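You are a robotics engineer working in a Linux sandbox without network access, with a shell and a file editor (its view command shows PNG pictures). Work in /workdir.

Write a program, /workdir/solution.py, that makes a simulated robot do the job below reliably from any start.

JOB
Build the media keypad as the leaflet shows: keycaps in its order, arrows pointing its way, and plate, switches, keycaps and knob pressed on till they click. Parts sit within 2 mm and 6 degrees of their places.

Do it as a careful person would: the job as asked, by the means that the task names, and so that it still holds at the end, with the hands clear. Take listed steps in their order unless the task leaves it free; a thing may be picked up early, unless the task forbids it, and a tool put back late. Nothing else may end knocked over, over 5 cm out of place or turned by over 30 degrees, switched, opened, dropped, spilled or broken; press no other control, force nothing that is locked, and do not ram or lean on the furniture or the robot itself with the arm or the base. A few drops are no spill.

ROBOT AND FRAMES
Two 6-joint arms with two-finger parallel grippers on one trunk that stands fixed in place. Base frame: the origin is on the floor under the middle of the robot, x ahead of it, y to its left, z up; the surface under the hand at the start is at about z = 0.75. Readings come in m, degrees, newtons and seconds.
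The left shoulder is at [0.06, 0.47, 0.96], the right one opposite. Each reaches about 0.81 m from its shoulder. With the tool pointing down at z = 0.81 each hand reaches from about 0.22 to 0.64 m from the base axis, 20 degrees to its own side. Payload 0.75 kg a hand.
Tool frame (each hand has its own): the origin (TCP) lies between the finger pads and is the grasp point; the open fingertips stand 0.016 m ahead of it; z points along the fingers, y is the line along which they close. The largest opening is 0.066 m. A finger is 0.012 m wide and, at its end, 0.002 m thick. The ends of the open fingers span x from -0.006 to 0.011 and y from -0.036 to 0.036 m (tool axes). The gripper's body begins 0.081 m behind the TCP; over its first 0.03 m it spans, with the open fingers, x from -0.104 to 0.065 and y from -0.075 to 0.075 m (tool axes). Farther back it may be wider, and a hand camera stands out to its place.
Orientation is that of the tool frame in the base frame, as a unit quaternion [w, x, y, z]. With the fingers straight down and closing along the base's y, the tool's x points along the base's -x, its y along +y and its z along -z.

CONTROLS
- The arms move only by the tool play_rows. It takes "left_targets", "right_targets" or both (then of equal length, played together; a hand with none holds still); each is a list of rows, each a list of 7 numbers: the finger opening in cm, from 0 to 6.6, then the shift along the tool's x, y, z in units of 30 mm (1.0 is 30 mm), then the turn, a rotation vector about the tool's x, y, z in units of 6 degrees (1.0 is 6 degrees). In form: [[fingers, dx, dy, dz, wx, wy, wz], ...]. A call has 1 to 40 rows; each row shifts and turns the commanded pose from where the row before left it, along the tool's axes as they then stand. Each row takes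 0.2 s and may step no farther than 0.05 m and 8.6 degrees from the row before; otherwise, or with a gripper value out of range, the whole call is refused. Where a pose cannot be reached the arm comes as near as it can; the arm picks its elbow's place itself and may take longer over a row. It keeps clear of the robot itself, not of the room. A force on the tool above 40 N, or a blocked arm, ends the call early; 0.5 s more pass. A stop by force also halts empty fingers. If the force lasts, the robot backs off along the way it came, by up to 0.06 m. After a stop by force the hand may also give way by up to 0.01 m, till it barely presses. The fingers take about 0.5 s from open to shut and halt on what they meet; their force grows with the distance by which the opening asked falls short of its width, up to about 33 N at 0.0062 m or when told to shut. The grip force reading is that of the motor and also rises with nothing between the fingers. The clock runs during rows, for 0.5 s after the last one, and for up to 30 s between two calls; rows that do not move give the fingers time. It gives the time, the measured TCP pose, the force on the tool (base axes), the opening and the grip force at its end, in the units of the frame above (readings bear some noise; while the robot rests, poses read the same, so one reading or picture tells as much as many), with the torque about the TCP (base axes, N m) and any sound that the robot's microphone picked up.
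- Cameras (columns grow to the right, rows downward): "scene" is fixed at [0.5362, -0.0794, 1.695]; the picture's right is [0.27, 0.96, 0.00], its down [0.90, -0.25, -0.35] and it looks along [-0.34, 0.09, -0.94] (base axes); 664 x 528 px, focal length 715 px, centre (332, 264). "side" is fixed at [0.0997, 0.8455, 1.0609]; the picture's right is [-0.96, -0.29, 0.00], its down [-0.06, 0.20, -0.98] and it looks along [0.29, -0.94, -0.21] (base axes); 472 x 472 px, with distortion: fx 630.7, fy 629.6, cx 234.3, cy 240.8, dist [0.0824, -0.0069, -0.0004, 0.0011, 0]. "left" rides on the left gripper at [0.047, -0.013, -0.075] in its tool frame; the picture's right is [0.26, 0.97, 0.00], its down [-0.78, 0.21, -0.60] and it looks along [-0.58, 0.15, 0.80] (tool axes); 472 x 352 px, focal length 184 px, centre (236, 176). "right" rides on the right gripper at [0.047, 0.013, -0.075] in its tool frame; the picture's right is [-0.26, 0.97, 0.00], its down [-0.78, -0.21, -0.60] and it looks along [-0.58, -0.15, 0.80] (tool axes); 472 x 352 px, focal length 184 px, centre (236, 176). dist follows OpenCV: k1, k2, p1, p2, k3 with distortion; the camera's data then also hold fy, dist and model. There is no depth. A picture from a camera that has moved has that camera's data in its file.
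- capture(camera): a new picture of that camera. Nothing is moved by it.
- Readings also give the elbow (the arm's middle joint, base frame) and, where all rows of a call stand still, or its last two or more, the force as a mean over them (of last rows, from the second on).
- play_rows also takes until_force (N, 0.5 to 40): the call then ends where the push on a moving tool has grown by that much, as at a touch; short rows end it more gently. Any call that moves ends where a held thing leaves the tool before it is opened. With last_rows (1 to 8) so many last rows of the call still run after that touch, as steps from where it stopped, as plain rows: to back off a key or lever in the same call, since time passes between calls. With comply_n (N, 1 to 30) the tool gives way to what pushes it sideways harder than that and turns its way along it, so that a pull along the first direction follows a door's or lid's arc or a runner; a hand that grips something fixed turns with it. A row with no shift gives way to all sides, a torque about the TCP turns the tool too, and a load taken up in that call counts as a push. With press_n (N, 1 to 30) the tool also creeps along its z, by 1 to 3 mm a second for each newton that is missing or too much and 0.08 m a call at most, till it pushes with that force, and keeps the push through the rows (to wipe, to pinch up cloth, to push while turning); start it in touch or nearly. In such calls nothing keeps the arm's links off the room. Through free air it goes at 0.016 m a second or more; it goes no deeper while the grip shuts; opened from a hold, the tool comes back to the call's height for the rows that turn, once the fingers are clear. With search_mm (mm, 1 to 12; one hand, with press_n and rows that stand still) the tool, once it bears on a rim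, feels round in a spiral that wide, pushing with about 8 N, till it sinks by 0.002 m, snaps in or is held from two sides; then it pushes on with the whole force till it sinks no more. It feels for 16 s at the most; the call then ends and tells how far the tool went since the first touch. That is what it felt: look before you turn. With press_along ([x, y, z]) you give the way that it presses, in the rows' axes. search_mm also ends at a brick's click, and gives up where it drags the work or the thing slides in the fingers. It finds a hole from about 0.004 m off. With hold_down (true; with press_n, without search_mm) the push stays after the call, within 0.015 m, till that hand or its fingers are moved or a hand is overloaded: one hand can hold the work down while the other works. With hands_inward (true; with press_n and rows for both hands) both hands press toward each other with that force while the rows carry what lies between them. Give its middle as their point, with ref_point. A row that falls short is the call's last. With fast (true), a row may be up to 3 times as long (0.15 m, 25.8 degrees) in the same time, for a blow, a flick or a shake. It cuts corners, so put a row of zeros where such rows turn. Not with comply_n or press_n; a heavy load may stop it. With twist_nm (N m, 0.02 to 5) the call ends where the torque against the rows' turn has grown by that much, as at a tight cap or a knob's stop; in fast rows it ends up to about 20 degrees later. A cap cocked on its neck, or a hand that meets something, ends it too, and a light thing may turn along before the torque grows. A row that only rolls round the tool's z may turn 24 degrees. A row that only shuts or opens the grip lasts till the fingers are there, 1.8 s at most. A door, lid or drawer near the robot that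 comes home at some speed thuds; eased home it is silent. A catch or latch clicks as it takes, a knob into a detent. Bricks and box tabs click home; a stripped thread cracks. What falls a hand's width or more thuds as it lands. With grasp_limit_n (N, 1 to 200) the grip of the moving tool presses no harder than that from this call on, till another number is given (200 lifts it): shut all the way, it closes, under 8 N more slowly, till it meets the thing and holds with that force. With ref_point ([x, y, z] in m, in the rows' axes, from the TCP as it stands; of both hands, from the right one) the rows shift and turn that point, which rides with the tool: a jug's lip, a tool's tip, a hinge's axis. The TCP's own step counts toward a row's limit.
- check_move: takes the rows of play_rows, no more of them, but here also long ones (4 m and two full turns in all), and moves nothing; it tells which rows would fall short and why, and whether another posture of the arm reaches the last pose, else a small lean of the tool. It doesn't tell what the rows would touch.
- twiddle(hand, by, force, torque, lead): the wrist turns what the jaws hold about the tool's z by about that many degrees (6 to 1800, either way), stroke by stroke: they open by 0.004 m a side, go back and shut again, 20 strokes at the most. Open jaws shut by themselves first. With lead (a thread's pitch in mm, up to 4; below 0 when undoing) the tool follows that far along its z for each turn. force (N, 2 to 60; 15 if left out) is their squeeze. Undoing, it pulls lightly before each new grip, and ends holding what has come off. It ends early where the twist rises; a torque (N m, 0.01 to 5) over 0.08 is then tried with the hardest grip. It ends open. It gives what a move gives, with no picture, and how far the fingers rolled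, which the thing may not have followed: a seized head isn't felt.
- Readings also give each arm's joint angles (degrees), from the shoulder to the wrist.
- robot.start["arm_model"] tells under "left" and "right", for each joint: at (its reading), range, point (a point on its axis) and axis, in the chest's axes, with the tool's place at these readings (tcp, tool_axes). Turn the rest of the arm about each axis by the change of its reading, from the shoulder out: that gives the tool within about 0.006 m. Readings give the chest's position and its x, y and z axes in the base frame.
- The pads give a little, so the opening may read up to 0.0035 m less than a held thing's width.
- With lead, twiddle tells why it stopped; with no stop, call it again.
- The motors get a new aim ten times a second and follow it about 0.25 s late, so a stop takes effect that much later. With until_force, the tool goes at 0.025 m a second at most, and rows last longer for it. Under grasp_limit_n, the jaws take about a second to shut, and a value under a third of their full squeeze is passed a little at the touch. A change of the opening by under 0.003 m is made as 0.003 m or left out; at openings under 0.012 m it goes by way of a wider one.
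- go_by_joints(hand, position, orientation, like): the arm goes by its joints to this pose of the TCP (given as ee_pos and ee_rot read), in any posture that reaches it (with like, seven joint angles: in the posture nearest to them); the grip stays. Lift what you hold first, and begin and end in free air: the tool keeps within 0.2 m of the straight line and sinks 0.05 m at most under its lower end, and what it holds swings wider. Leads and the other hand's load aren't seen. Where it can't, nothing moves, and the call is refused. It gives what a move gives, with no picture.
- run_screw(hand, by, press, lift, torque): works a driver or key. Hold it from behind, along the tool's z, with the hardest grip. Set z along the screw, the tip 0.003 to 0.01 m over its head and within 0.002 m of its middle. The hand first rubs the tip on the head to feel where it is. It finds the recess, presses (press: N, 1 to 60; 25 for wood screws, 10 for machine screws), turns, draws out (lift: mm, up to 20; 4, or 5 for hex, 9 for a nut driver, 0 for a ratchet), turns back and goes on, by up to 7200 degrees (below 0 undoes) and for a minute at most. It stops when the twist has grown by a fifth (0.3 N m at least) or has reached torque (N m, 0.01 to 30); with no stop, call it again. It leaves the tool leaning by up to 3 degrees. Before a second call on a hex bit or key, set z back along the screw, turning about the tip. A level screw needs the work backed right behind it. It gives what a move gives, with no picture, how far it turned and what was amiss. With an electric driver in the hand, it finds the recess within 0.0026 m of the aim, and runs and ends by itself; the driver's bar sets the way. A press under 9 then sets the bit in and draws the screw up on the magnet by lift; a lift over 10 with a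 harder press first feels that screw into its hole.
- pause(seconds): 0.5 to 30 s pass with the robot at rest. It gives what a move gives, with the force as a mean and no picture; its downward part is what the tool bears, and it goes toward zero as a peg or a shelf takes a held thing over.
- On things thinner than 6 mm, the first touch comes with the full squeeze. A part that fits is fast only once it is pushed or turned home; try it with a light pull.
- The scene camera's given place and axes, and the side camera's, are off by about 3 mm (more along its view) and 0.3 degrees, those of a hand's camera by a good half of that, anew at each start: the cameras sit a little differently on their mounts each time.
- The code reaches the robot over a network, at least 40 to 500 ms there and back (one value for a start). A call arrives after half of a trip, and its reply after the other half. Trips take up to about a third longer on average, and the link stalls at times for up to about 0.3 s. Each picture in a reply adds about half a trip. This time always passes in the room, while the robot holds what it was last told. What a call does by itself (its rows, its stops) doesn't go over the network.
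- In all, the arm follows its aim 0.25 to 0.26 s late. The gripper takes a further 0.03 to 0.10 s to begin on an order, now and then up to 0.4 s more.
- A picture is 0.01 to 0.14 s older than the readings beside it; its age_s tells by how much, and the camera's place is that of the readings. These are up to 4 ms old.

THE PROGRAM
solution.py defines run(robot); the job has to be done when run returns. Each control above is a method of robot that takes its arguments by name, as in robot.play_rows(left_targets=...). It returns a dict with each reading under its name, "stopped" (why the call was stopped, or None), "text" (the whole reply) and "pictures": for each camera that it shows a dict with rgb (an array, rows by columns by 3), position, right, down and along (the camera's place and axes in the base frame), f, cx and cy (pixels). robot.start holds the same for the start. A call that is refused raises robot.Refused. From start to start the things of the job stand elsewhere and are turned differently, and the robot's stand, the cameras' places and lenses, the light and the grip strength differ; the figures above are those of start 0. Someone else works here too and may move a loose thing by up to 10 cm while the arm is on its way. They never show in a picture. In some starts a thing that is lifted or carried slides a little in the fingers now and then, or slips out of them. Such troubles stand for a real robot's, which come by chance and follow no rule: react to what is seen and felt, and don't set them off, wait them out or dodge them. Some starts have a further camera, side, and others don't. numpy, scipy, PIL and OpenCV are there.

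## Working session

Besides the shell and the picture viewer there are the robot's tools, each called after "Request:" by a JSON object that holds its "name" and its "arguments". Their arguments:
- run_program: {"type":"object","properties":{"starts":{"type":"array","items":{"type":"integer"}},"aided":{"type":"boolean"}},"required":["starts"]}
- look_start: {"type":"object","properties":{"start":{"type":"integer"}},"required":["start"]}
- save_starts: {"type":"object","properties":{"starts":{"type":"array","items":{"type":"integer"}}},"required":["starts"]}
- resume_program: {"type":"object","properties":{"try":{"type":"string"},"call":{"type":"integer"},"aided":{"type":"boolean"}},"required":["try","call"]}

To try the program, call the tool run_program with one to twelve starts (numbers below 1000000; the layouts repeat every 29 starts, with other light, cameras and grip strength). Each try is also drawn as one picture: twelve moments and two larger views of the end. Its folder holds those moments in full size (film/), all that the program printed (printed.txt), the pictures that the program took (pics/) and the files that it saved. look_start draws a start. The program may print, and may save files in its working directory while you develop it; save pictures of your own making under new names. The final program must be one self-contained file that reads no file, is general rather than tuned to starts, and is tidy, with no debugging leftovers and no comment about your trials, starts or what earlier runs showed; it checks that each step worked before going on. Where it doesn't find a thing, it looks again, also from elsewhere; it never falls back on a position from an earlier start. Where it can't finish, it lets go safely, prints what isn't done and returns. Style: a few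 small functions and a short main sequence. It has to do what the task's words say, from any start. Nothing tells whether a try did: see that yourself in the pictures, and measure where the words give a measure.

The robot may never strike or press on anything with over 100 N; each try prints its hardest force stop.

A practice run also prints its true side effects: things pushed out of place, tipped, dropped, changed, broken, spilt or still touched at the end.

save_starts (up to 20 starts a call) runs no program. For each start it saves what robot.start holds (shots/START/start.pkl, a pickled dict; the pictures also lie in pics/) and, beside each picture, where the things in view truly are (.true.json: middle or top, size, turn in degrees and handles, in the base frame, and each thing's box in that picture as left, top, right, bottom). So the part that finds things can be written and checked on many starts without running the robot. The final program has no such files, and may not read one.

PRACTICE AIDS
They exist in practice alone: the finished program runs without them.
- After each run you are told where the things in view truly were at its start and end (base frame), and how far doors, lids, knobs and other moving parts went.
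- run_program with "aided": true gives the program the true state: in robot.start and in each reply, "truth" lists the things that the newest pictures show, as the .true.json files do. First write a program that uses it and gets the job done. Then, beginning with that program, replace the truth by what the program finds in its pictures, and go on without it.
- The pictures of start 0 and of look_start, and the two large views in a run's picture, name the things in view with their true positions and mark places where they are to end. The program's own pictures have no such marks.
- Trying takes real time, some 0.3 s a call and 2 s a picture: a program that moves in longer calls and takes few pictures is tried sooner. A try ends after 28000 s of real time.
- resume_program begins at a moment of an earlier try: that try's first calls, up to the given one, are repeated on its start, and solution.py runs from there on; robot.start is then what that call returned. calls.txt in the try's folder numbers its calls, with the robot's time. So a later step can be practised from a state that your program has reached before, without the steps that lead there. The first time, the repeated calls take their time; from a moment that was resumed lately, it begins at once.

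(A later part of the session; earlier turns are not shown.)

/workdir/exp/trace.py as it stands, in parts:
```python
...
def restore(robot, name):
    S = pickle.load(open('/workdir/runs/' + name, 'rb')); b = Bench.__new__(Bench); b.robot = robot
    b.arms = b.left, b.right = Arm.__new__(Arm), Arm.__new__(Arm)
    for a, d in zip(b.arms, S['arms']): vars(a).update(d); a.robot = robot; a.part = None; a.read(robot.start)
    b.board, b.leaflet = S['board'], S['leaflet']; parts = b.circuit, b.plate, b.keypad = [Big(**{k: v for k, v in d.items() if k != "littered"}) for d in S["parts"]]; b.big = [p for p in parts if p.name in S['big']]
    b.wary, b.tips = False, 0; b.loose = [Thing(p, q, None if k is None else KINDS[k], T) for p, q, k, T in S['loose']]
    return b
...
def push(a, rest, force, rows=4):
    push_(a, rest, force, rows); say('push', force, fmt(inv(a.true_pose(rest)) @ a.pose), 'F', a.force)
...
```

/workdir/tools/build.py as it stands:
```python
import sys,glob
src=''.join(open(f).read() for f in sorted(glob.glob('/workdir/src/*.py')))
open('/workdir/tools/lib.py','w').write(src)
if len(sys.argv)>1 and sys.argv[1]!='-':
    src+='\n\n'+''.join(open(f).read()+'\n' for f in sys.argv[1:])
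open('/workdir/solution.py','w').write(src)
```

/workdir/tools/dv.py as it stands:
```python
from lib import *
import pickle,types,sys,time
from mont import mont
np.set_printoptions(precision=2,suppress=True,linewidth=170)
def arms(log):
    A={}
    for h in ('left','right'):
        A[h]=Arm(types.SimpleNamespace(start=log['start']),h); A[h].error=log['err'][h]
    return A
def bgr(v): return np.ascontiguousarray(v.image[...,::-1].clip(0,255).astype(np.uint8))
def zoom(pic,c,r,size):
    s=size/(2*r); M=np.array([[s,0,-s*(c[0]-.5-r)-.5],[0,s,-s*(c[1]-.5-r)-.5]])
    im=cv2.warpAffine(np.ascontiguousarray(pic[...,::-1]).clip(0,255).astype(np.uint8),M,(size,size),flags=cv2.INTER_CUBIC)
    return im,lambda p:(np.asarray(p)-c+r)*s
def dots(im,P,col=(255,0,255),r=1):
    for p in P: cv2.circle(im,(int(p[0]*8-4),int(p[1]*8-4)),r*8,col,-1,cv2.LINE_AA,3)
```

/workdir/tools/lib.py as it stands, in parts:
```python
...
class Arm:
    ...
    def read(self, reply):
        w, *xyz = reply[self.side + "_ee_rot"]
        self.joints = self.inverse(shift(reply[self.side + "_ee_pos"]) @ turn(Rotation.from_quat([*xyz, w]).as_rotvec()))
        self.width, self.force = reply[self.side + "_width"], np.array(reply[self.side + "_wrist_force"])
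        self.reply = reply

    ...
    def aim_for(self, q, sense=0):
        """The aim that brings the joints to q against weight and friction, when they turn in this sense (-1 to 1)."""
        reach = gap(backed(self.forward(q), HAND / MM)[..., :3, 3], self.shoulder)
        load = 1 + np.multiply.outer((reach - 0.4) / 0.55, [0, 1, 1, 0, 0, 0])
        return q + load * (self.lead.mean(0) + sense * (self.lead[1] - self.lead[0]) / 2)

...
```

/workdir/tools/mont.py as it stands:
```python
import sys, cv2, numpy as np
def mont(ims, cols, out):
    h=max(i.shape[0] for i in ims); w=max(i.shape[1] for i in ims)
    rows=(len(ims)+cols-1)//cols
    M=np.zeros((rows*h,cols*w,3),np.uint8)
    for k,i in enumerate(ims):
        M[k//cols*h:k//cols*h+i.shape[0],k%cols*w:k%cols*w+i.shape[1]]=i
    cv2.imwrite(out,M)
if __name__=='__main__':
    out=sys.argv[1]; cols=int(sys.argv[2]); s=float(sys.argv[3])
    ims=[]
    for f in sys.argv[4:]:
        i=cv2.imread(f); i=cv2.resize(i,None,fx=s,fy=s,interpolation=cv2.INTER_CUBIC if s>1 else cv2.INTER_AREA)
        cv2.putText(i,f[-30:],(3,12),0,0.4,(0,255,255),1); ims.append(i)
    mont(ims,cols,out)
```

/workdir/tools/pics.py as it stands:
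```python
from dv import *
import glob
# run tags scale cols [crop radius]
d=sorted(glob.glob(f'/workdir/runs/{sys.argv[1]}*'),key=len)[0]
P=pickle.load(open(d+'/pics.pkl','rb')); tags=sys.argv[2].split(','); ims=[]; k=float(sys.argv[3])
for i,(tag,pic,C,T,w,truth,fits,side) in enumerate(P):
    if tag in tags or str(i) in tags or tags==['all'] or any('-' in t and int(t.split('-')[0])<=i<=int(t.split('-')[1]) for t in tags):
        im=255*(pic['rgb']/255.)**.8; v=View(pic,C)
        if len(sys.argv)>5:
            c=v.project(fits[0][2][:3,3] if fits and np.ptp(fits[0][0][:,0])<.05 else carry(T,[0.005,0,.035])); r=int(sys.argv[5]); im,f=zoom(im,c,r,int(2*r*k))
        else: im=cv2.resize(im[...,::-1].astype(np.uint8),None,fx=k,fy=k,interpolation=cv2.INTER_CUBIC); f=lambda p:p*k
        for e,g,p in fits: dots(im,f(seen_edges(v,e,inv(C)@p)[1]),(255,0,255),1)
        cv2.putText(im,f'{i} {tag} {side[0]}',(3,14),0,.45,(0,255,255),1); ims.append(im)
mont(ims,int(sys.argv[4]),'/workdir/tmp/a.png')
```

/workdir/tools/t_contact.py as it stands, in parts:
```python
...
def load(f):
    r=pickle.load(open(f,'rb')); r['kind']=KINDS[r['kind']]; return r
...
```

View /workdir/tmp/a.png

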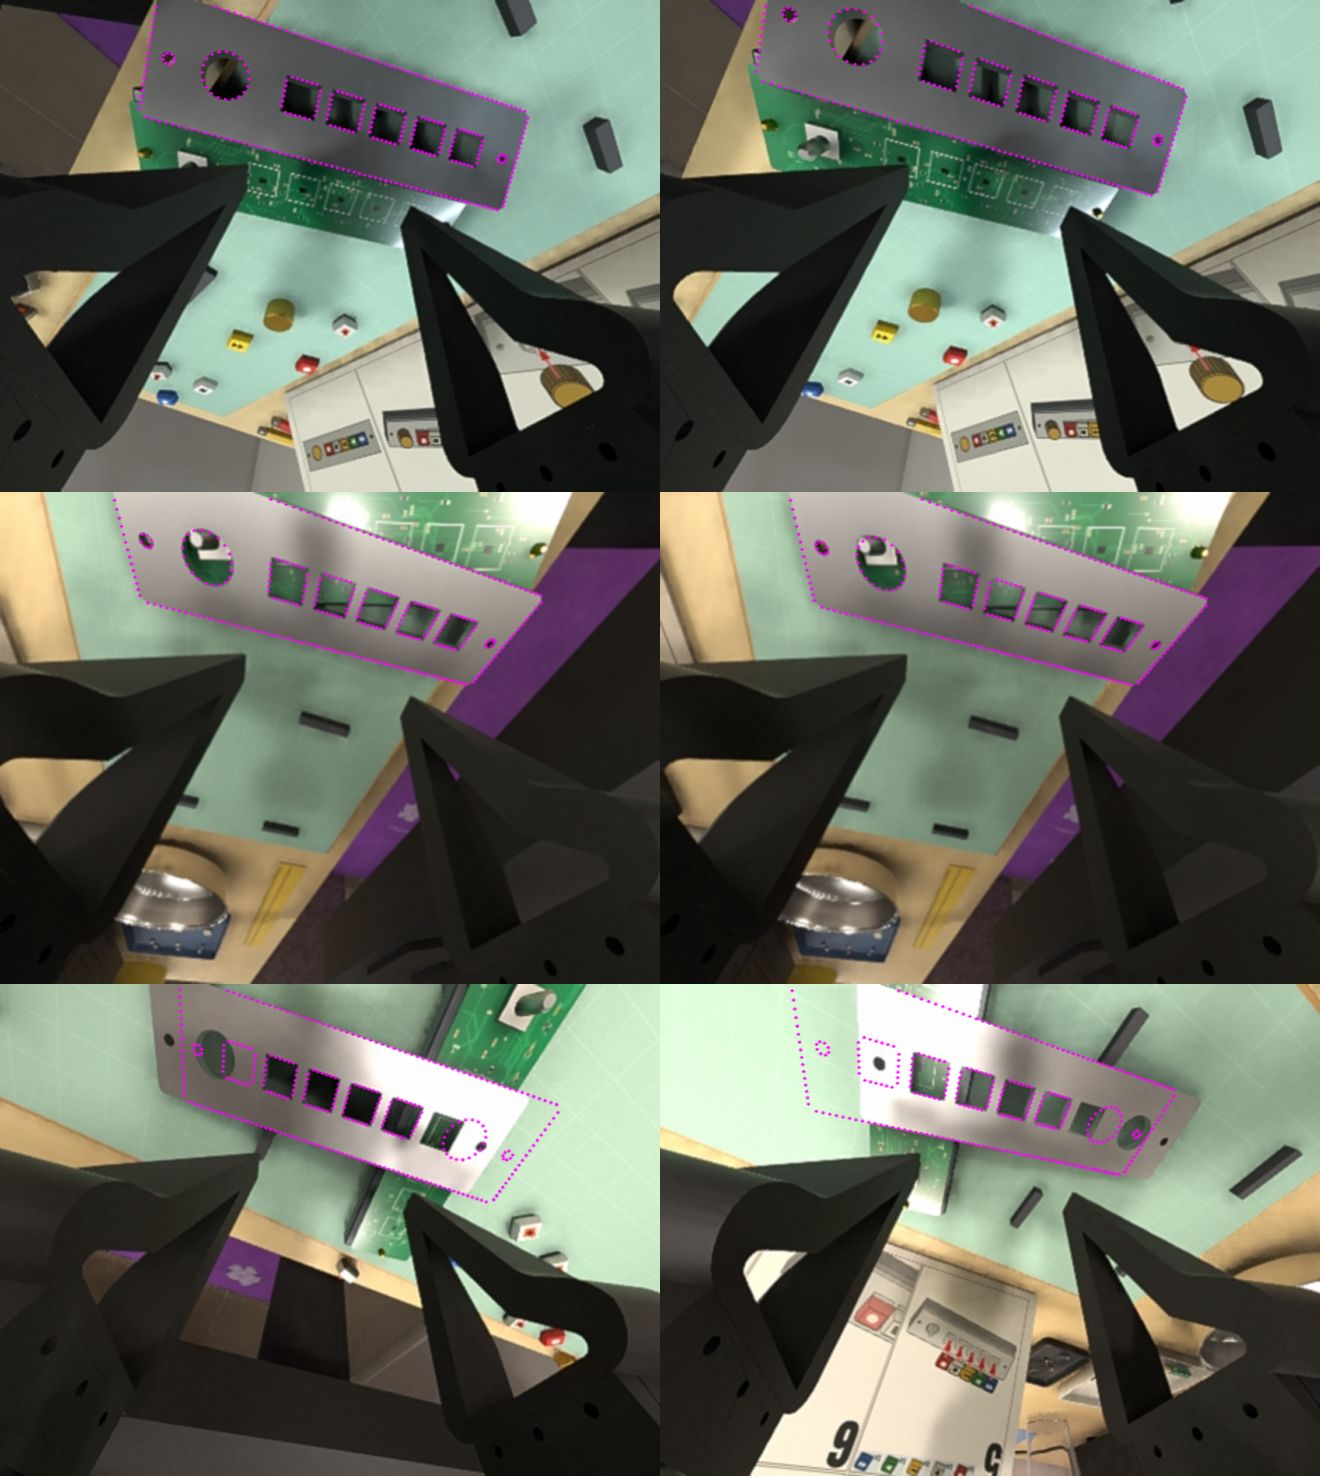

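```bash
cd /workdir; f(){ grep -B$3 -m1 "TROUBLE.*$2" runs/$1/out.txt | grep -v "> lower\|settle\|look_at_seat\|> has_ent" | cut -c1-120; echo; }; f 063_start24 "did not click" 36; f 063_start331 turned 30; f 063_start332 turned 22; for r in runs/063*; do echo $r $(grep -c "> insert" $r/out.txt) $(grep -c "< has_entered False" $r/out.txt) $(grep -c "> press_on" $r/out.txt); done
```

```text
   measure_held pic28 q0.40 [0.9 -0.0 0.2 -0.4 -2.9 -0.6]
   seen [ 1.16 -0.78 11.73] hold 5.6
    slide [-0.2 0.2 -0.5 0.2 -0.1 0.1] F [-0.9  1.5  2.3]
    slide [0.2 0.1 -1.5 0.4 -0.1 -0.0] F [-5.5  5.4  3.7]
   < lower 0.514
    measure_held pic29 q0.55 [-0.0 0.1 0.8 -0.2 1.3 0.4]
    seen [-0.08  0.27  1.54] hold 4.8
   < has_entered True
   push 14 [0.1 -0.1 0.7 -0.1 -0.0 -0.1] F [ 3.5 -3.   9. ]
   push 20 [0.2 -0.0 0.8 -0.1 -0.0 -0.1] F [-1.8  1.  15.2]
   push 26 [0.2 0.0 0.9 0.0 -0.1 0.0] F [ 0.1 -0.5 20.9]
   push 32 [0.2 0.1 1.0 -0.0 -0.0 0.0] F [ 2.3 -3.  24.9]
   push 0 [-0.0 -0.3 0.4 0.1 -0.1 -0.0] F [-0.7 -0.3 -2.6]
    measure_held pic30 q0.56 [-0.0 -0.0 0.2 -0.2 0.5 0.0]
    seen [-0.05  0.22  1.08] hold 4.6
   < has_entered True
   > press_on #226 t314 left 5.600
    slide [0.4 -1.0 -1.4 0.2 -0.1 0.1] F [ 2.4 -1.1  3.9]
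    push 14 [-0.3 -0.0 1.5 -0.0 0.1 0.1] F [0.2 0.4 7. ]
    push 20 [-0.3 -0.0 1.6 -0.0 0.1 0.0] F [ 4.2 -3.6 14.2]
    push 26 [-0.2 -0.0 1.6 -0.3 -0.2 0.0] F [ 5.2 -5.9 19.4]
    push 32 [-0.2 -0.0 1.7 -0.3 -0.2 0.0] F [ 8.7 -8.1 25.5]
    push 38 [-0.2 -0.0 1.8 -0.3 -0.2 0.0] F [ 11.3 -10.8  30.5]
    push 44 [-0.3 -0.2 1.8 -0.3 -0.0 0.1] F [ 8.  -6.2 34.3]
    push 50 [-0.3 -0.1 1.9 -0.2 0.1 -0.1] F [-0.2 -1.9 37.5]
    !! 239 [] stopped in row 3 (left hand): the force on the tool passed its limit at 41 N (the readings are from after 
    push 0 [-0.3 0.2 -0.7 -0.1 -0.1 -0.0] F [-0.3  0.8 -5.6]
   < press_on 0.550
   TROUBLE the switch did not click

  > inspect #642 t861  Thing(None [ 322. -163.  767.])
   pic95 yellow 1.30 T0 | yellow 1.30 T0 | yellow 1.11 T1 | yellow 1.09 T1 | yellow 1.09 T1
  < Thing(yellow keycap [ 323. -164.  766.] T0) True
  > choose_grasp #652 t874  Thing(yellow keycap [ 323. -164.  766.] T0) 0
  < choose_grasp right [-0.0 -0.7 20.9 122.0 122.0 -10.7] 0.455
  > pick_up #652 t874  right Thing(yellow keycap [ 323. -164.  766.] T0)
   reach_for pic96 q0.65 [-0.2 -0.7 0.0 -0.3 -0.1 0.9]
   slide [0.0 0.5 -1.2 -0.0 0.2 0.2] F [1.2 2.6 3.2]
   width 0.017
   measure_held pic97 q0.69 [-0.2 -0.1 -0.5 4.2 0.4 -0.4]
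  > set_down #663 t892  right
   slide [-0.1 0.8 -1.2 -0.1 0.2 0.0] F [ -9.5 -12.3   5.4]
  < set_down Thing(yellow keycap [384.  32. 767.])
  > inspect #671 t905  Thing(yellow keycap [384.  32. 767.])
   pic99 yellow 0.92 T0 | yellow 0.83 T0 | yellow 0.79 T179 | yellow 0.78 T179 | yellow 0.73 T19
  < Thing(yellow keycap [384.  32. 766.] T0) True
  > choose_grasp #681 t922  Thing(yellow keycap [384.  32. 766.] T0) 3
  < choose_grasp left [-3.5 0.0 18.0 -180.0 0.0 0.0] 0.704
  > pick_up #681 t922  left Thing(yellow keycap [384.  32. 766.] T0)
   reach_for pic100 q0.42 [-2.0 0.2 -0.0 -0.3 -0.1 0.1]
   slide [-0.1 0.6 -0.8 0.1 0.2 0.0] F [ 0.4 -1.9  3. ]
   width 0.017
   measure_held pic101 q0.38 [-0.4 -0.0 -0.3 0.2 -2.3 0.2]
  > insert #690 t936 
   measure_held pic102 q0.32 [-0.1 0.0 -0.1 0.1 -0.3 -0.1]
   seen [-0.76  0.94 11.54] hold 1.4
   TROUBLE the yellow keycap has turned in the fingers

   slide [1.7 0.5 0.8 -0.2 0.4 -0.2] F [-1.  -1.9  3.9]
   width 0.02
   measure_held pic116 q0.39 [-0.1 -0.0 -0.7 -2.8 2.2 -0.0]
  > set_down #752 t1128  right
   slide [-1.2 -0.7 -1.1 -0.0 -0.5 -0.2] F [ -7.3 -14.9   6.2]
  < set_down Thing(knob [309.  35. 770.])
  > inspect #760 t1144  Thing(knob [309.  35. 770.])
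   pic118 knob 1.17 T1 | knob 1.15 T1 | knob 1.15 T0 | knob 1.13 T1 | knob 0.99 T2
  < Thing(knob [308.  35. 769.] T1) True
  > choose_grasp #770 t1160  Thing(knob [308.  35. 769.] T1) 3
  < choose_grasp left [-2.5 2.5 20.0 -166.3 68.9 0.0] 0.202
  > pick_up #770 t1160  left Thing(knob [308.  35. 769.] T1)
   reach_for pic119 q0.51 [0.3 -0.2 0.0 -0.3 0.6 0.4]
   slide [-1.1 -0.4 0.2 0.2 -0.0 0.0] F [ 0.5 -0.7  4.1]
   width 0.021
   measure_held pic120 q0.63 [-0.3 0.2 -0.8 -0.3 0.7 -0.1]
  > insert #781 t1174 
   measure_held pic121 q0.57 [-0.3 0.2 -1.1 0.1 -0.2 -0.1]
   seen [ 0.06 -0.98 31.73] hold 10.2
   TROUBLE the knob has turned in the fingers

runs/063_start227 13 2 5
runs/063_start24 13 1 8
runs/063_start28 13 7 4
runs/063_start311 12 3 6
runs/063_start331 12 0 1
runs/063_start332 12 5 1
runs/063_start333 12 0 2
runs/063_start336 11 1 3
runs/063_start338 11 1 2
runs/063_start339 11 3 6
runs/063_start59 0 0 0
runs/063_start66 0 0 0
```

```bash
cd /workdir; grep -A75 -m1 "TROUBLE.*did not click" runs/063_start24/out.txt | grep -v "> lower\|settle\|look_at_seat\|> has_ent\|slide\|  pic\|inspect\|< Thing" | cut -c1-120 | head -30; awk '/> put_right/{p=1} p' runs/063_start24/out.txt | grep -v "settle\|slide" | head -40 | cut -c1-120;  cd tools; python3 pics.py 063_start331 98,99,100,101,102,103,104,105 4 4 42
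```

```text
   TROUBLE the switch did not click
 > recover #241 t333 
  > free_hands #241 t333 
  > survey #243 t335 
  < survey 
 > fit_small #250 t344  switch -35.050
  > survey #313 t427 
  < survey 
  > put_right #472 t644  switch
   > tip_off #472 t644  1.000
    > take_big #472 t644  keypad
     > measure_big #472 t644  keypad
      measure_big pic97 q0.66 [-0.1 0.5 0.0 -0.0 -0.1 -0.2]
      measure_big pic97 q0.44 [0.2 -0.5 0.0 0.0 0.0 -0.3]
     width 0.0456
    < take_big [418.8 128.9 761.0 -0.0 -0.0 -152.1]
    measure_held_big pic98 q0.55 [0.8 0.0 -0.1 0.0 -0.4 0.1]
    measure_held_big pic99 q0.64 [0.1 0.0 0.2 -0.0 -0.0 -0.0]
    > lay_down #498 t699  keypad
     measure_held_big pic100 q0.60 [-0.0 0.2 -0.1 0.5 -0.1 -0.0]
     > lower #502 t707 left 6
     < lower 6.414
     measure_held_big pic101 q0.60 [-0.0 0.1 0.0 0.1 0.1 -0.0]
     > lower #515 t725 left 6
     < lower 7.592
     measure_held_big pic102 q0.61 [-0.0 0.0 -0.0 0.0 -0.0 0.0]
     > lower #526 t741 left 6
     < lower 7.601
     measure_held_big pic103 q0.61 [0.0 -0.0 -0.0 -0.0 -0.0 -0.0]
     > lower #531 t746 left 6
     < lower 7.892
     measure_held_big pic104 q0.61 [0.0 0.0 -0.0 -0.0 -0.0 0.0]
     > lower #538 t755 left 6
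     < lower 9.040
     measure_held_big pic105 q0.61 [0.0 0.0 -0.0 0.0 -0.0 0.0]
     > lower #542 t759 left 6
     < lower 9.411
     measure_held_big pic106 q0.62 [-0.0 0.0 -0.0 0.0 -0.0 -0.0]
     > lower #547 t765 left 6
     < lower 0.929
    > survey #558 t782 
    < survey 
   > measure_big #562 t787  keypad
    measure_big pic108 q0.60 [-0.8 0.6 0.6 -0.0 -0.2 0.1]
    measure_big pic108 q0.46 [0.7 -0.6 1.0 0.0 0.5 0.1]
   > press_on #566 t793 left 5.600
    push 14 [0.2 0.6 1.1 -0.3 0.1 -0.4] F [ 3.6 -2.6  9.9]
    push 20 [0.4 0.5 1.1 -0.3 -0.2 -0.4] F [ 3.4 -3.7 14.7]Traceback (most recent call last):
  File "/workdir/tools/pics.py", line 10, in <module>
    c=v.project(fits[0][2][:3,3] if fits and np.ptp(fits[0][0][:,0])<.05 else carry(T,[0.005,0,.035])); r=int(sys.argv[5]); im,f=zoom(im,c,r,int(2*r*k))
                                                                              ~~~~~^^^^^^^^^^^^^^^^^^
  File "/workdir/tools/lib.py", line 94, in carry
    return rotate(pose, points) + (pose[..., None, :3, 3] if points.ndim > 1 else pose[..., :3, 3])
           ~~~~~~^^^^^^^^^^^^^^
  File "/workdir/tools/lib.py", line 89, in rotate
    return vectors @ np.swapaxes(pose[..., :3, :3], -1, -2)
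                                 ~~~~^^^^^^^^^^^^^
TypeError: 'NoneType' object is not subscriptable
```

View /workdir/tmp/a.png

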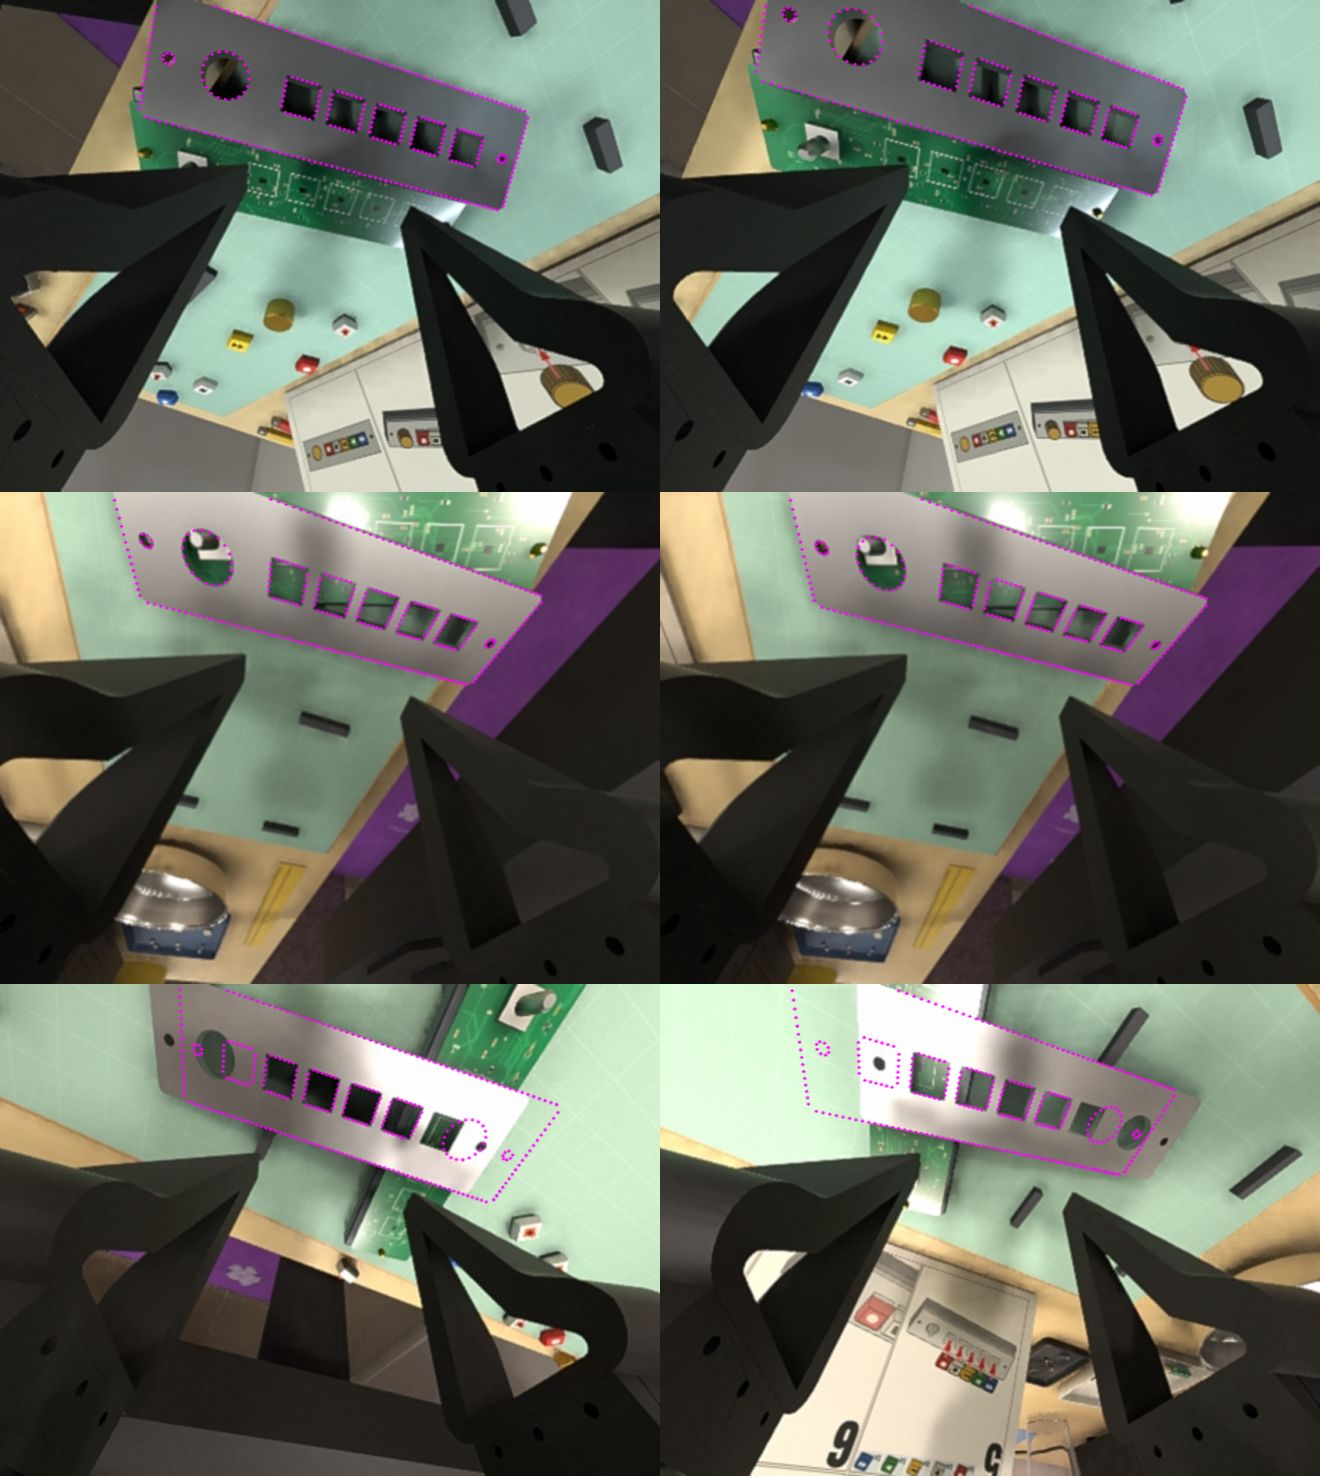

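```bash
cd /workdir; grep -n "snap\|> fit_small\|TROUBLE\|< press_on\|< put_right" runs/063_start24/out.txt | head -24; cd tools; python3 pics.py 063_start331 98,99,100,101,102,105,106,107 4 4 42; cp ../tmp/a.png ../tmp/b1.png;  python3 pics.py 063_start332 119,120,121,122 4 4 42; python3 -c "
import cv2,numpy as np
cv2.imwrite('../tmp/a.png',np.vstack([cv2.imread('../tmp/%s.png'%n) for n in ('b1','a')]))"
```

```text
59:   !! 113 ['heard: snap'] None [3.2, -2.3, 14.4]
62:  < press_on 0.589
63: > fit_small #115 t155  switch -54.100
120:   !! 191 ['heard: snap'] None [-1.0, 1.0, 7.7]
123: > fit_small #194 t271  switch -35.050
171:   < press_on 0.550
172:   TROUBLE the switch did not click
177: > fit_small #250 t344  switch -35.050
338:   < press_on 0.751
339:  < put_right True
340: > fit_small #587 t822  switch -16.000
378:   TROUBLE dropped switch
383: > fit_small #666 t940  switch -16.000
506:   < press_on 6.512
507:  < put_right False
508:  TROUBLE a switch is missing
513: > fit_small #954 t1347  switch -16.000
563:   !! 1039 ['heard: snap'] None [3.1, -5.0, 11.9]
566: > fit_small #1042 t1482  switch 3.050
617:    !! 1108 ['heard: snap'] None [-2.0, 2.6, 10.2]
620:   < press_on 0.117
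621: > fit_small #1110 t1580  switch 22.100
690:    !! 1206 ['heard: snap'] None [6.3, -6.1, 12.4]
693:   < press_on 0.345Traceback (most recent call last):
  File "/workdir/tools/pics.py", line 10, in <module>
    c=v.project(fits[0][2][:3,3] if fits and np.ptp(fits[0][0][:,0])<.05 else carry(T,[0.005,0,.035])); r=int(sys.argv[5]); im,f=zoom(im,c,r,int(2*r*k))
                                                                              ~~~~~^^^^^^^^^^^^^^^^^^
  File "/workdir/tools/lib.py", line 94, in carry
    return rotate(pose, points) + (pose[..., None, :3, 3] if points.ndim > 1 else pose[..., :3, 3])
           ~~~~~~^^^^^^^^^^^^^^
  File "/workdir/tools/lib.py", line 89, in rotate
    return vectors @ np.swapaxes(pose[..., :3, :3], -1, -2)
                                 ~~~~^^^^^^^^^^^^^
TypeError: 'NoneType' object is not subscriptable
```

```bash
cd /workdir; sed -n 123,150p runs/063_start24/out.txt | cut -c1-120; cd tools; python3 - <<'E'
from dv import *
P=pickle.load(open('/workdir/runs/063_start24/pics.pkl','rb'))
for i in (24,25,26,27,28,29,30,31,97,108,109,112):
    T=P[i][5]; print(i,P[i][0],[(t['centre'],t['yaw'],t.get('tilt')) for t in T if 'key switch' in t['name'] and t['centre'][2]>.78],[(t['centre'],t['yaw']) for t in T if 'plate' in t['name']])
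print(P[30][5][0])
E
sed -i 's/if len(sys.argv)>5:/if len(sys.argv)>5 and T is None: continue\n        if len(sys.argv)>5:/' pics.py; python3 pics.py 063_start331 99-108 4 4 42; cp ../tmp/a.png ../tmp/b1.png;  python3 pics.py 063_start332 118,119,120,121 4 4 42; python3 -c "
import cv2,numpy as np
cv2.imwrite('../tmp/a.png',np.vstack([cv2.imread('../tmp/%s.png'%n) for n in ('b1','a')]))"
```

```text
 > fit_small #194 t271  switch -35.050
  > inspect #194 t271  Thing(None [421.  24. 767.])
   pic25 switch 0.71 T0 | switch 0.70 T0 | switch 0.53 T0 | switch 0.53 T0 | switch 0.53 T1
  < Thing(switch [420.  25. 768.] T0) True
  > choose_grasp #200 t278  Thing(switch [420.  25. 768.] T0) 0
  < choose_grasp left [-3.5 0.0 23.8 -180.0 0.0 0.0] 2.720
  > pick_up #200 t278  left Thing(switch [420.  25. 768.] T0)
   reach_for pic26 q0.48 [-0.6 0.1 0.0 0.1 -0.0 -0.3]
   settle 1 [-0.6 0.5 0.8 0.1 -0.1 -0.1]
   slide [0.1 1.0 1.1 -0.2 0.2 0.1] F [-6.8  7.3  3.1]
   width 0.0144
   measure_held pic27 q0.40 [-1.2 0.0 -0.1 -0.3 2.0 -0.1]
  > insert #210 t293 
   measure_held pic28 q0.40 [0.9 -0.0 0.2 -0.4 -2.9 -0.6]
   look_at_seat pic28 q0.54 [-0.4 0.2 0.3 0.0 -0.1 0.1]
   seen [ 1.16 -0.78 11.73] hold 5.6
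   > lower #214 t301 left 5
    settle 1 [-0.3 0.0 1.3 0.1 -0.3 0.1]
    slide [-0.2 0.2 -0.5 0.2 -0.1 0.1] F [-0.9  1.5  2.3]
    slide [0.2 0.1 -1.5 0.4 -0.1 -0.0] F [-5.5  5.4  3.7]
   < lower 0.514
   > has_entered #217 t305  0.000
    measure_held pic29 q0.55 [-0.0 0.1 0.8 -0.2 1.3 0.4]
    look_at_seat pic29 q0.60 [0.3 -0.3 -0.2 -0.0 -0.1 -0.1]
    seen [-0.08  0.27  1.54] hold 4.8
   < has_entered True
   push 14 [0.1 -0.1 0.7 -0.1 -0.0 -0.1] F [ 3.5 -3.   9. ]
   push 20 [0.2 -0.0 0.8 -0.1 -0.0 -0.1] F [-1.8  1.  15.2]
24 inspect [([0.386, 0.109, 0.789], 12.0, 0)] [([0.439, 0.12, 0.784], 12.0)]
25 inspect [([0.386, 0.109, 0.789], 12.0, 0)] [([0.439, 0.12, 0.784], 12.0)]
26 pick_up [([0.386, 0.109, 0.789], 12.0, 0)] [([0.439, 0.12, 0.784], 12.0)]
27 pick_up [([0.386, 0.109, 0.789], 12.0, 0), ([0.42, 0.023, 0.797], -138.0, 2)] [([0.439, 0.12, 0.784], 12.0)]
28 insert [([0.386, 0.109, 0.789], 12.0, 0), ([0.405, 0.112, 0.802], 12.0, 2)] [([0.439, 0.12, 0.784], 12.0)]
29 has_entered [([0.386, 0.109, 0.789], 12.0, 0), ([0.404, 0.113, 0.791], 13.0, 1)] [([0.439, 0.12, 0.784], 12.0)]
30 has_entered [([0.386, 0.109, 0.79], 12.0, 0), ([0.404, 0.113, 0.79], 13.0, 1)] [([0.438, 0.12, 0.784], 12.0)]
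31 scene [([0.385, 0.109, 0.789], 11.0, 0), ([0.404, 0.113, 0.789], 12.0, 0)] [([0.438, 0.12, 0.784], 11.0)]
97 measure_big [([0.385, 0.109, 0.789], 11.0, 0), ([0.404, 0.113, 0.789], 12.0, 0)] [([0.438, 0.12, 0.784], 11.0)]
108 measure_big [([0.469, 0.151, 0.789], -152.0, 0), ([0.452, 0.142, 0.789], -151.0, 0)] [([0.421, 0.126, 0.784], -152.0)]
109 inspect [([0.469, 0.151, 0.789], -152.0, 0), ([0.452, 0.142, 0.789], -151.0, 0)] [([0.421, 0.126, 0.784], -152.0)]
112 inspect [([0.469, 0.151, 0.789], -152.0, 0), ([0.452, 0.142, 0.789], -151.0, 0)] [([0.421, 0.126, 0.784], -152.0)]
{'name': 'keypad case', 'centre': [0.438, 0.12, 0.774], 'size': [0.16, 0.046, 0.026], 'yaw': 11.0, 'tilt': 0, 'foot_top_z': [0.761, 0.787]}
```

View /workdir/tmp/a.png

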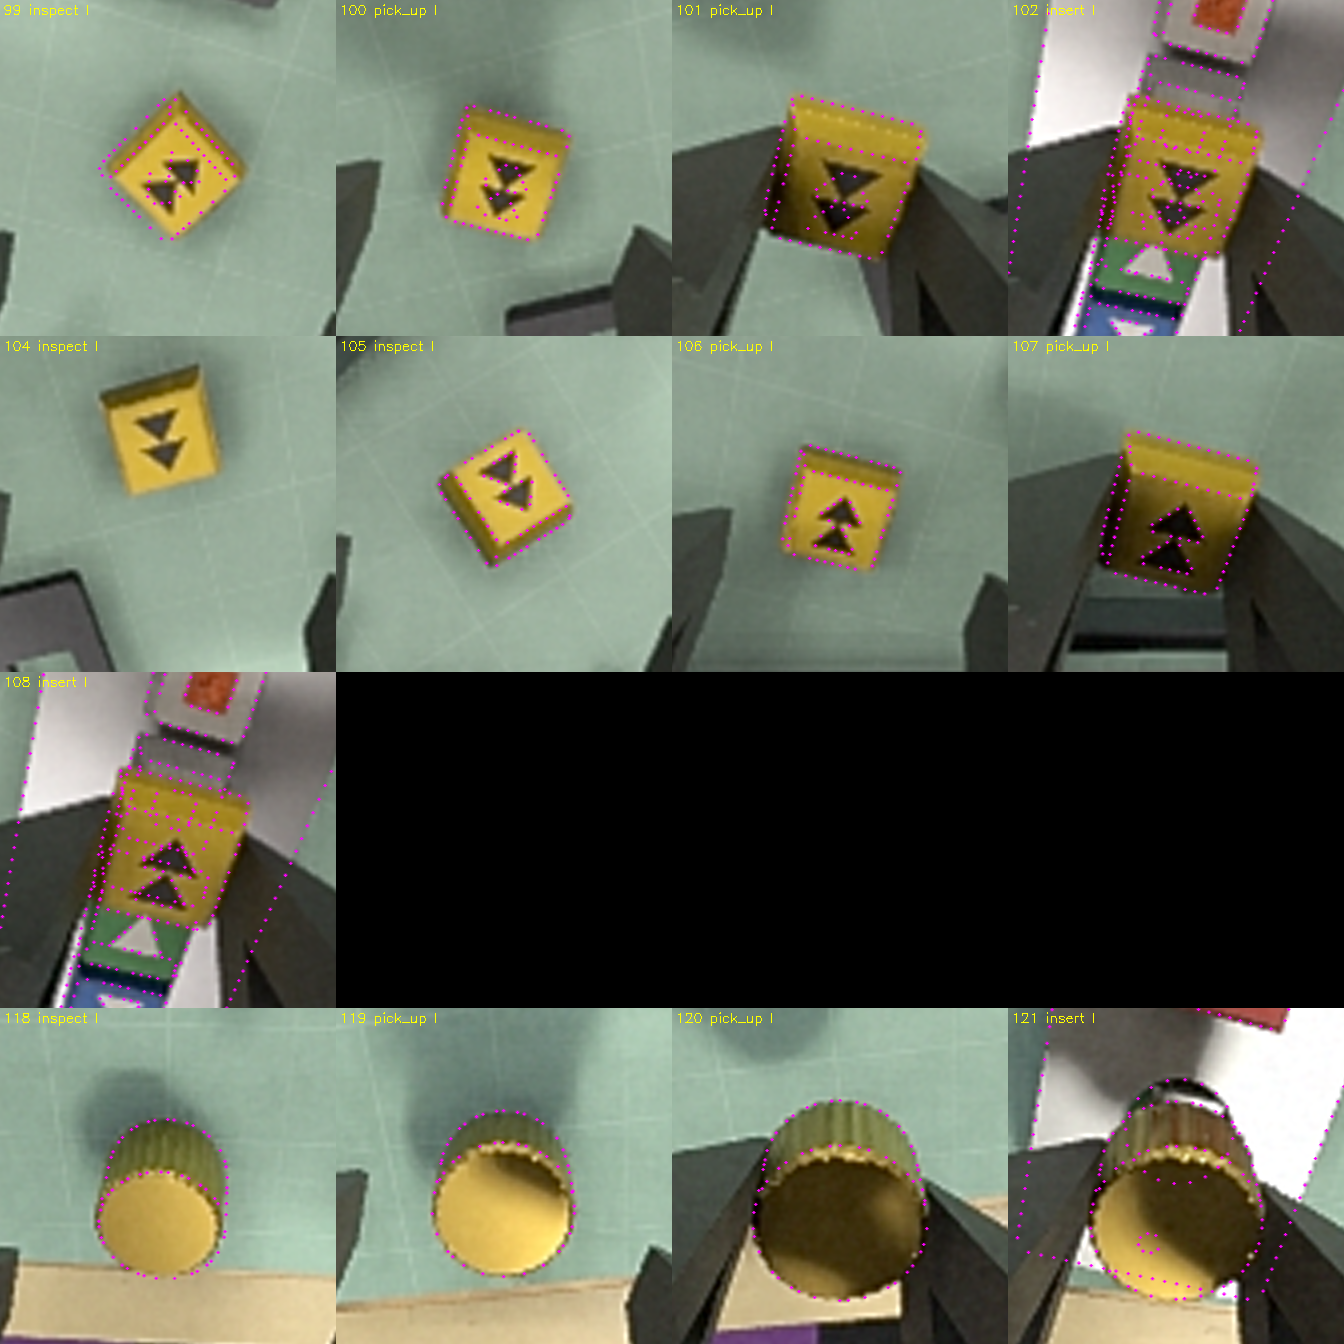

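```bash
cd /workdir; sed -n 212,226p runs/063_start24/calls.txt | cut -c1-150; python3 - <<'E'
import glob,re
n=0
for d in sorted(glob.glob('/workdir/runs/06*')):
    try: calls=open(d+'/calls.txt').read().split('\n'); out=open(d+'/out.txt').read()
    except: continue
    kinds={int(l.split()[0].rstrip(':.')):l for l in calls if l.strip() and l.split()[0].rstrip(':.').isdigit()}
    for m in re.finditer(r"!! (\d+) \['heard",out):
        n+=1
        if 'play_rows' not in kinds.get(int(m[1]),'play_rows'): print(d,m[0],kinds[int(m[1])][:80])
print(n)
E
cat > exp/e26.py <<'E'
def main(robot):
    b = restore(robot, '063_start24/ck194.pkl'); a = b.left; a.aim = a.aim_for(a.joints)
    def show(what, r):
        sw = [(t['centre'], t.get('foot_top_z')) for t in r.get('truth') or [] if 'key switch' in t['name'] and t['centre'][2] > .78]
        print(what, r['time'], [l for l in r['text'].split('\n') if 'heard' in l], sw, r['left_ee_pos'], r['left_wrist_force'])
    show('start', robot.start)
    for i in range(3):
        show('capture', robot.capture(camera='left')); time.sleep(1.5)
    show('pause', robot.pause(seconds=0.5))
    a.grip = 0; rest = a.joints
    for f in (10, 14, 20, 32):
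        a.push(rest, f, 3); show('push', a.reply); show('capture', robot.capture(camera='left'))
E
python3 tools/build.py exp/trace.py exp/e26.py
```

```text
212 300.3 s go_by_joints
213 301.1 s play_rows
214 301.2 s capture
215 302.9 s play_rows
216 304.1 s play_rows
217 305.3 s play_rows
218 305.4 s capture
219 306.7 s play_rows
220 307.9 s play_rows
221 309.1 s play_rows
222 310.3 s play_rows
223 311.7 s play_rows
224 311.9 s capture
225 312.9 s play_rows
226 313.9 s play_rows
308
```

Request:
{"name": "resume_program", "arguments": {"try": "063_start24", "call": 217, "aided": true}}

```text
start 24: the program ran to its end; ended at 306 s after 1 calls; force stops 0; side effects: kp switch1 is still touched; picture: runs/064_start24/film.png
truly, at the start (base frame, m): keypad case middle [0.439, 0.12, 0.774], turned 12.0 degrees; keypad circuit board middle [0.491, 0.255, 0.779], turned -92.0 degrees; switch plate middle [0.402, 0.258, 0.771], turned -92.0 degrees; key switch middle [0.321, 0.103, 0.758], turned 161.0 degrees; key switch middle [0.421, 0.022, 0.768], turned -138.0 degrees; key switch middle [0.452, -0.153, 0.768], turned 88.0 degrees; key switch middle [0.408, -0.026, 0.768], turned -38.0 degrees; key switch middle [0.349, -0.06, 0.768], turned 107.0 degrees; keycap middle [0.381, 0.038, 0.765], turned -180.0 degrees; keycap middle [0.373, -0.218, 0.765], turned 102.0 degrees; keycap middle [0.404, -0.263, 0.754], turned 55.0 degrees; keycap middle [0.487, -0.134, 0.765], turned 112.0 degrees; keycap middle [0.344, -0.122, 0.765], turned -132.0 degrees; knurled knob middle [0.315, -0.198, 0.76], turned 85.0 degrees; project board middle [0.439, 0.061, 0.759], turned -92.0 degrees; leaflet middle [0.668, 0.06, 0.883], turned -90.0 degrees
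truly, at the end (base frame, m): keypad case middle [0.439, 0.12, 0.774], turned 12.0 degrees; keypad circuit board middle [0.438, 0.12, 0.79], turned 12.0 degrees; switch plate middle [0.439, 0.12, 0.784], turned 12.0 degrees; key switch middle [0.386, 0.109, 0.789], turned 12.0 degrees; key switch middle [0.404, 0.113, 0.791], turned 13.0 degrees; key switch middle [0.452, -0.153, 0.768], turned 88.0 degrees; key switch middle [0.408, -0.026, 0.768], turned -38.0 degrees; key switch middle [0.349, -0.06, 0.768], turned 107.0 degrees; keycap middle [0.381, 0.038, 0.765], turned -180.0 degrees; keycap middle [0.373, -0.218, 0.765], turned 102.0 degrees; keycap middle [0.404, -0.263, 0.754], turned 55.0 degrees; keycap middle [0.487, -0.134, 0.765], turned 112.0 degrees; keycap middle [0.344, -0.122, 0.765], turned -132.0 degrees; knurled knob middle [0.315, -0.198, 0.76], turned 85.0 degrees; project board middle [0.439, 0.061, 0.759], turned -92.0 degrees; leaflet middle [0.668, 0.06, 0.883], turned -90.0 degrees
start 305.3 [] [([0.386, 0.109, 0.789], [0.782, 0.797]), ([0.404, 0.113, 0.791], [0.783, 0.798])] [0.3996, 0.1107, 0.805] [-5.0, 5.0, 3.2]
KeyError: 'time'
end #1
```

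```bash
cd /workdir; sed -i "s/r\['time'\]/r.get('time')/; s/r\['left_ee_pos'\], r\['left_wrist_force'\]/r.get('left_ee_pos'), r.get('left_wrist_force')/" exp/e26.py; sed -i "s/    show('start', robot.start)/    show('start', robot.start); print(robot.capture(camera='left')['text'])/" exp/e26.py; python3 tools/build.py exp/trace.py exp/e26.py
```

```text
(no output)
```

Request:
{"name": "resume_program", "arguments": {"try": "063_start24", "call": 217, "aided": true}}

```text
start 24: the program ran to its end; ended at 317 s after 13 calls; force stops 0; side effects: kp plate is still touched; kp switch1 is still touched; picture: runs/065_start24/film.png
truly, at the start (base frame, m): keypad case middle [0.439, 0.12, 0.774], turned 12.0 degrees; keypad circuit board middle [0.491, 0.255, 0.779], turned -92.0 degrees; switch plate middle [0.402, 0.258, 0.771], turned -92.0 degrees; key switch middle [0.321, 0.103, 0.758], turned 161.0 degrees; key switch middle [0.421, 0.022, 0.768], turned -138.0 degrees; key switch middle [0.452, -0.153, 0.768], turned 88.0 degrees; key switch middle [0.408, -0.026, 0.768], turned -38.0 degrees; key switch middle [0.349, -0.06, 0.768], turned 107.0 degrees; keycap middle [0.381, 0.038, 0.765], turned -180.0 degrees; keycap middle [0.373, -0.218, 0.765], turned 102.0 degrees; keycap middle [0.404, -0.263, 0.754], turned 55.0 degrees; keycap middle [0.487, -0.134, 0.765], turned 112.0 degrees; keycap middle [0.344, -0.122, 0.765], turned -132.0 degrees; knurled knob middle [0.315, -0.198, 0.76], turned 85.0 degrees; project board middle [0.439, 0.061, 0.759], turned -92.0 degrees; leaflet middle [0.668, 0.06, 0.883], turned -90.0 degrees
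truly, at the end (base frame, m): keypad case middle [0.439, 0.119, 0.774], turned 12.0 degrees; keypad circuit board middle [0.438, 0.12, 0.79], turned 12.0 degrees; switch plate middle [0.439, 0.119, 0.784], turned 12.0 degrees; key switch middle [0.386, 0.109, 0.789], turned 12.0 degrees; key switch middle [0.404, 0.112, 0.79], turned 12.0 degrees; key switch middle [0.452, -0.153, 0.768], turned 88.0 degrees; key switch middle [0.408, -0.027, 0.768], turned -38.0 degrees; key switch middle [0.349, -0.06, 0.768], turned 107.0 degrees; keycap middle [0.382, 0.037, 0.765], turned -180.0 degrees; keycap middle [0.373, -0.218, 0.765], turned 102.0 degrees; keycap middle [0.404, -0.263, 0.754], turned 55.0 degrees; keycap middle [0.487, -0.134, 0.765], turned 112.0 degrees; keycap middle [0.344, -0.122, 0.765], turned -132.0 degrees; knurled knob middle [0.315, -0.198, 0.76], turned 85.0 degrees; project board middle [0.439, 0.061, 0.759], turned -92.0 degrees; leaflet middle [0.668, 0.06, 0.883], turned -90.0 degrees
start 305.3 [] [([0.386, 0.109, 0.789], [0.782, 0.797]), ([0.404, 0.113, 0.791], [0.783, 0.798])] [0.3996, 0.1107, 0.805] [-5.0, 5.0, 3.2]
taken
capture None [] [([0.386, 0.109, 0.789], [0.782, 0.797]), ([0.404, 0.113, 0.791], [0.783, 0.798])] None None
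capture None [] [([0.386, 0.109, 0.789], [0.782, 0.797]), ([0.404, 0.112, 0.791], [0.783, 0.798])] None None
capture None [] [([0.386, 0.109, 0.789], [0.782, 0.797]), ([0.404, 0.112, 0.791], [0.783, 0.798])] None None
pause 311.5 [] [([0.386, 0.109, 0.789], [0.782, 0.797]), ([0.404, 0.112, 0.791], [0.783, 0.798])] [0.3998, 0.1105, 0.8049] [-3.4, 3.5, 4.4]
push 312.7 ['heard: snap'] [([0.386, 0.109, 0.789], [0.782, 0.797]), ([0.404, 0.112, 0.79], [0.782, 0.797])] [0.3999, 0.1105, 0.8039] [-5.6, 5.4, 13.2]
capture None [] [([0.386, 0.109, 0.789], [0.782, 0.797]), ([0.404, 0.112, 0.79], [0.782, 0.797])] None None
push 314.1 [] [([0.386, 0.109, 0.789], [0.782, 0.797]), ([0.404, 0.112, 0.79], [0.782, 0.797])] [0.3999, 0.1104, 0.8038] [-2.4, 3.0, 17.2]
capture None [] [([0.386, 0.109, 0.789], [0.782, 0.797]), ([0.404, 0.112, 0.79], [0.782, 0.797])] None None
push 315.4 [] [([0.386, 0.109, 0.789], [0.782, 0.797]), ([0.404, 0.112, 0.79], [0.782, 0.797])] [0.4, 0.1104, 0.8037] [-0.4, 0.7, 22.2]
capture None [] [([0.386, 0.109, 0.789], [0.782, 0.797]), ([0.404, 0.112, 0.79], [0.782, 0.797])] None None
push 316.8 [] [([0.386, 0.109, 0.789], [0.782, 0.797]), ([0.404, 0.112, 0.79], [0.782, 0.797])] [0.4001, 0.1104, 0.8036] [-0.1, 0.5, 33.9]
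capture None [] [([0.386, 0.109, 0.789], [0.782, 0.797]), ([0.404, 0.112, 0.79], [0.782, 0.797])] None None
end #13
```

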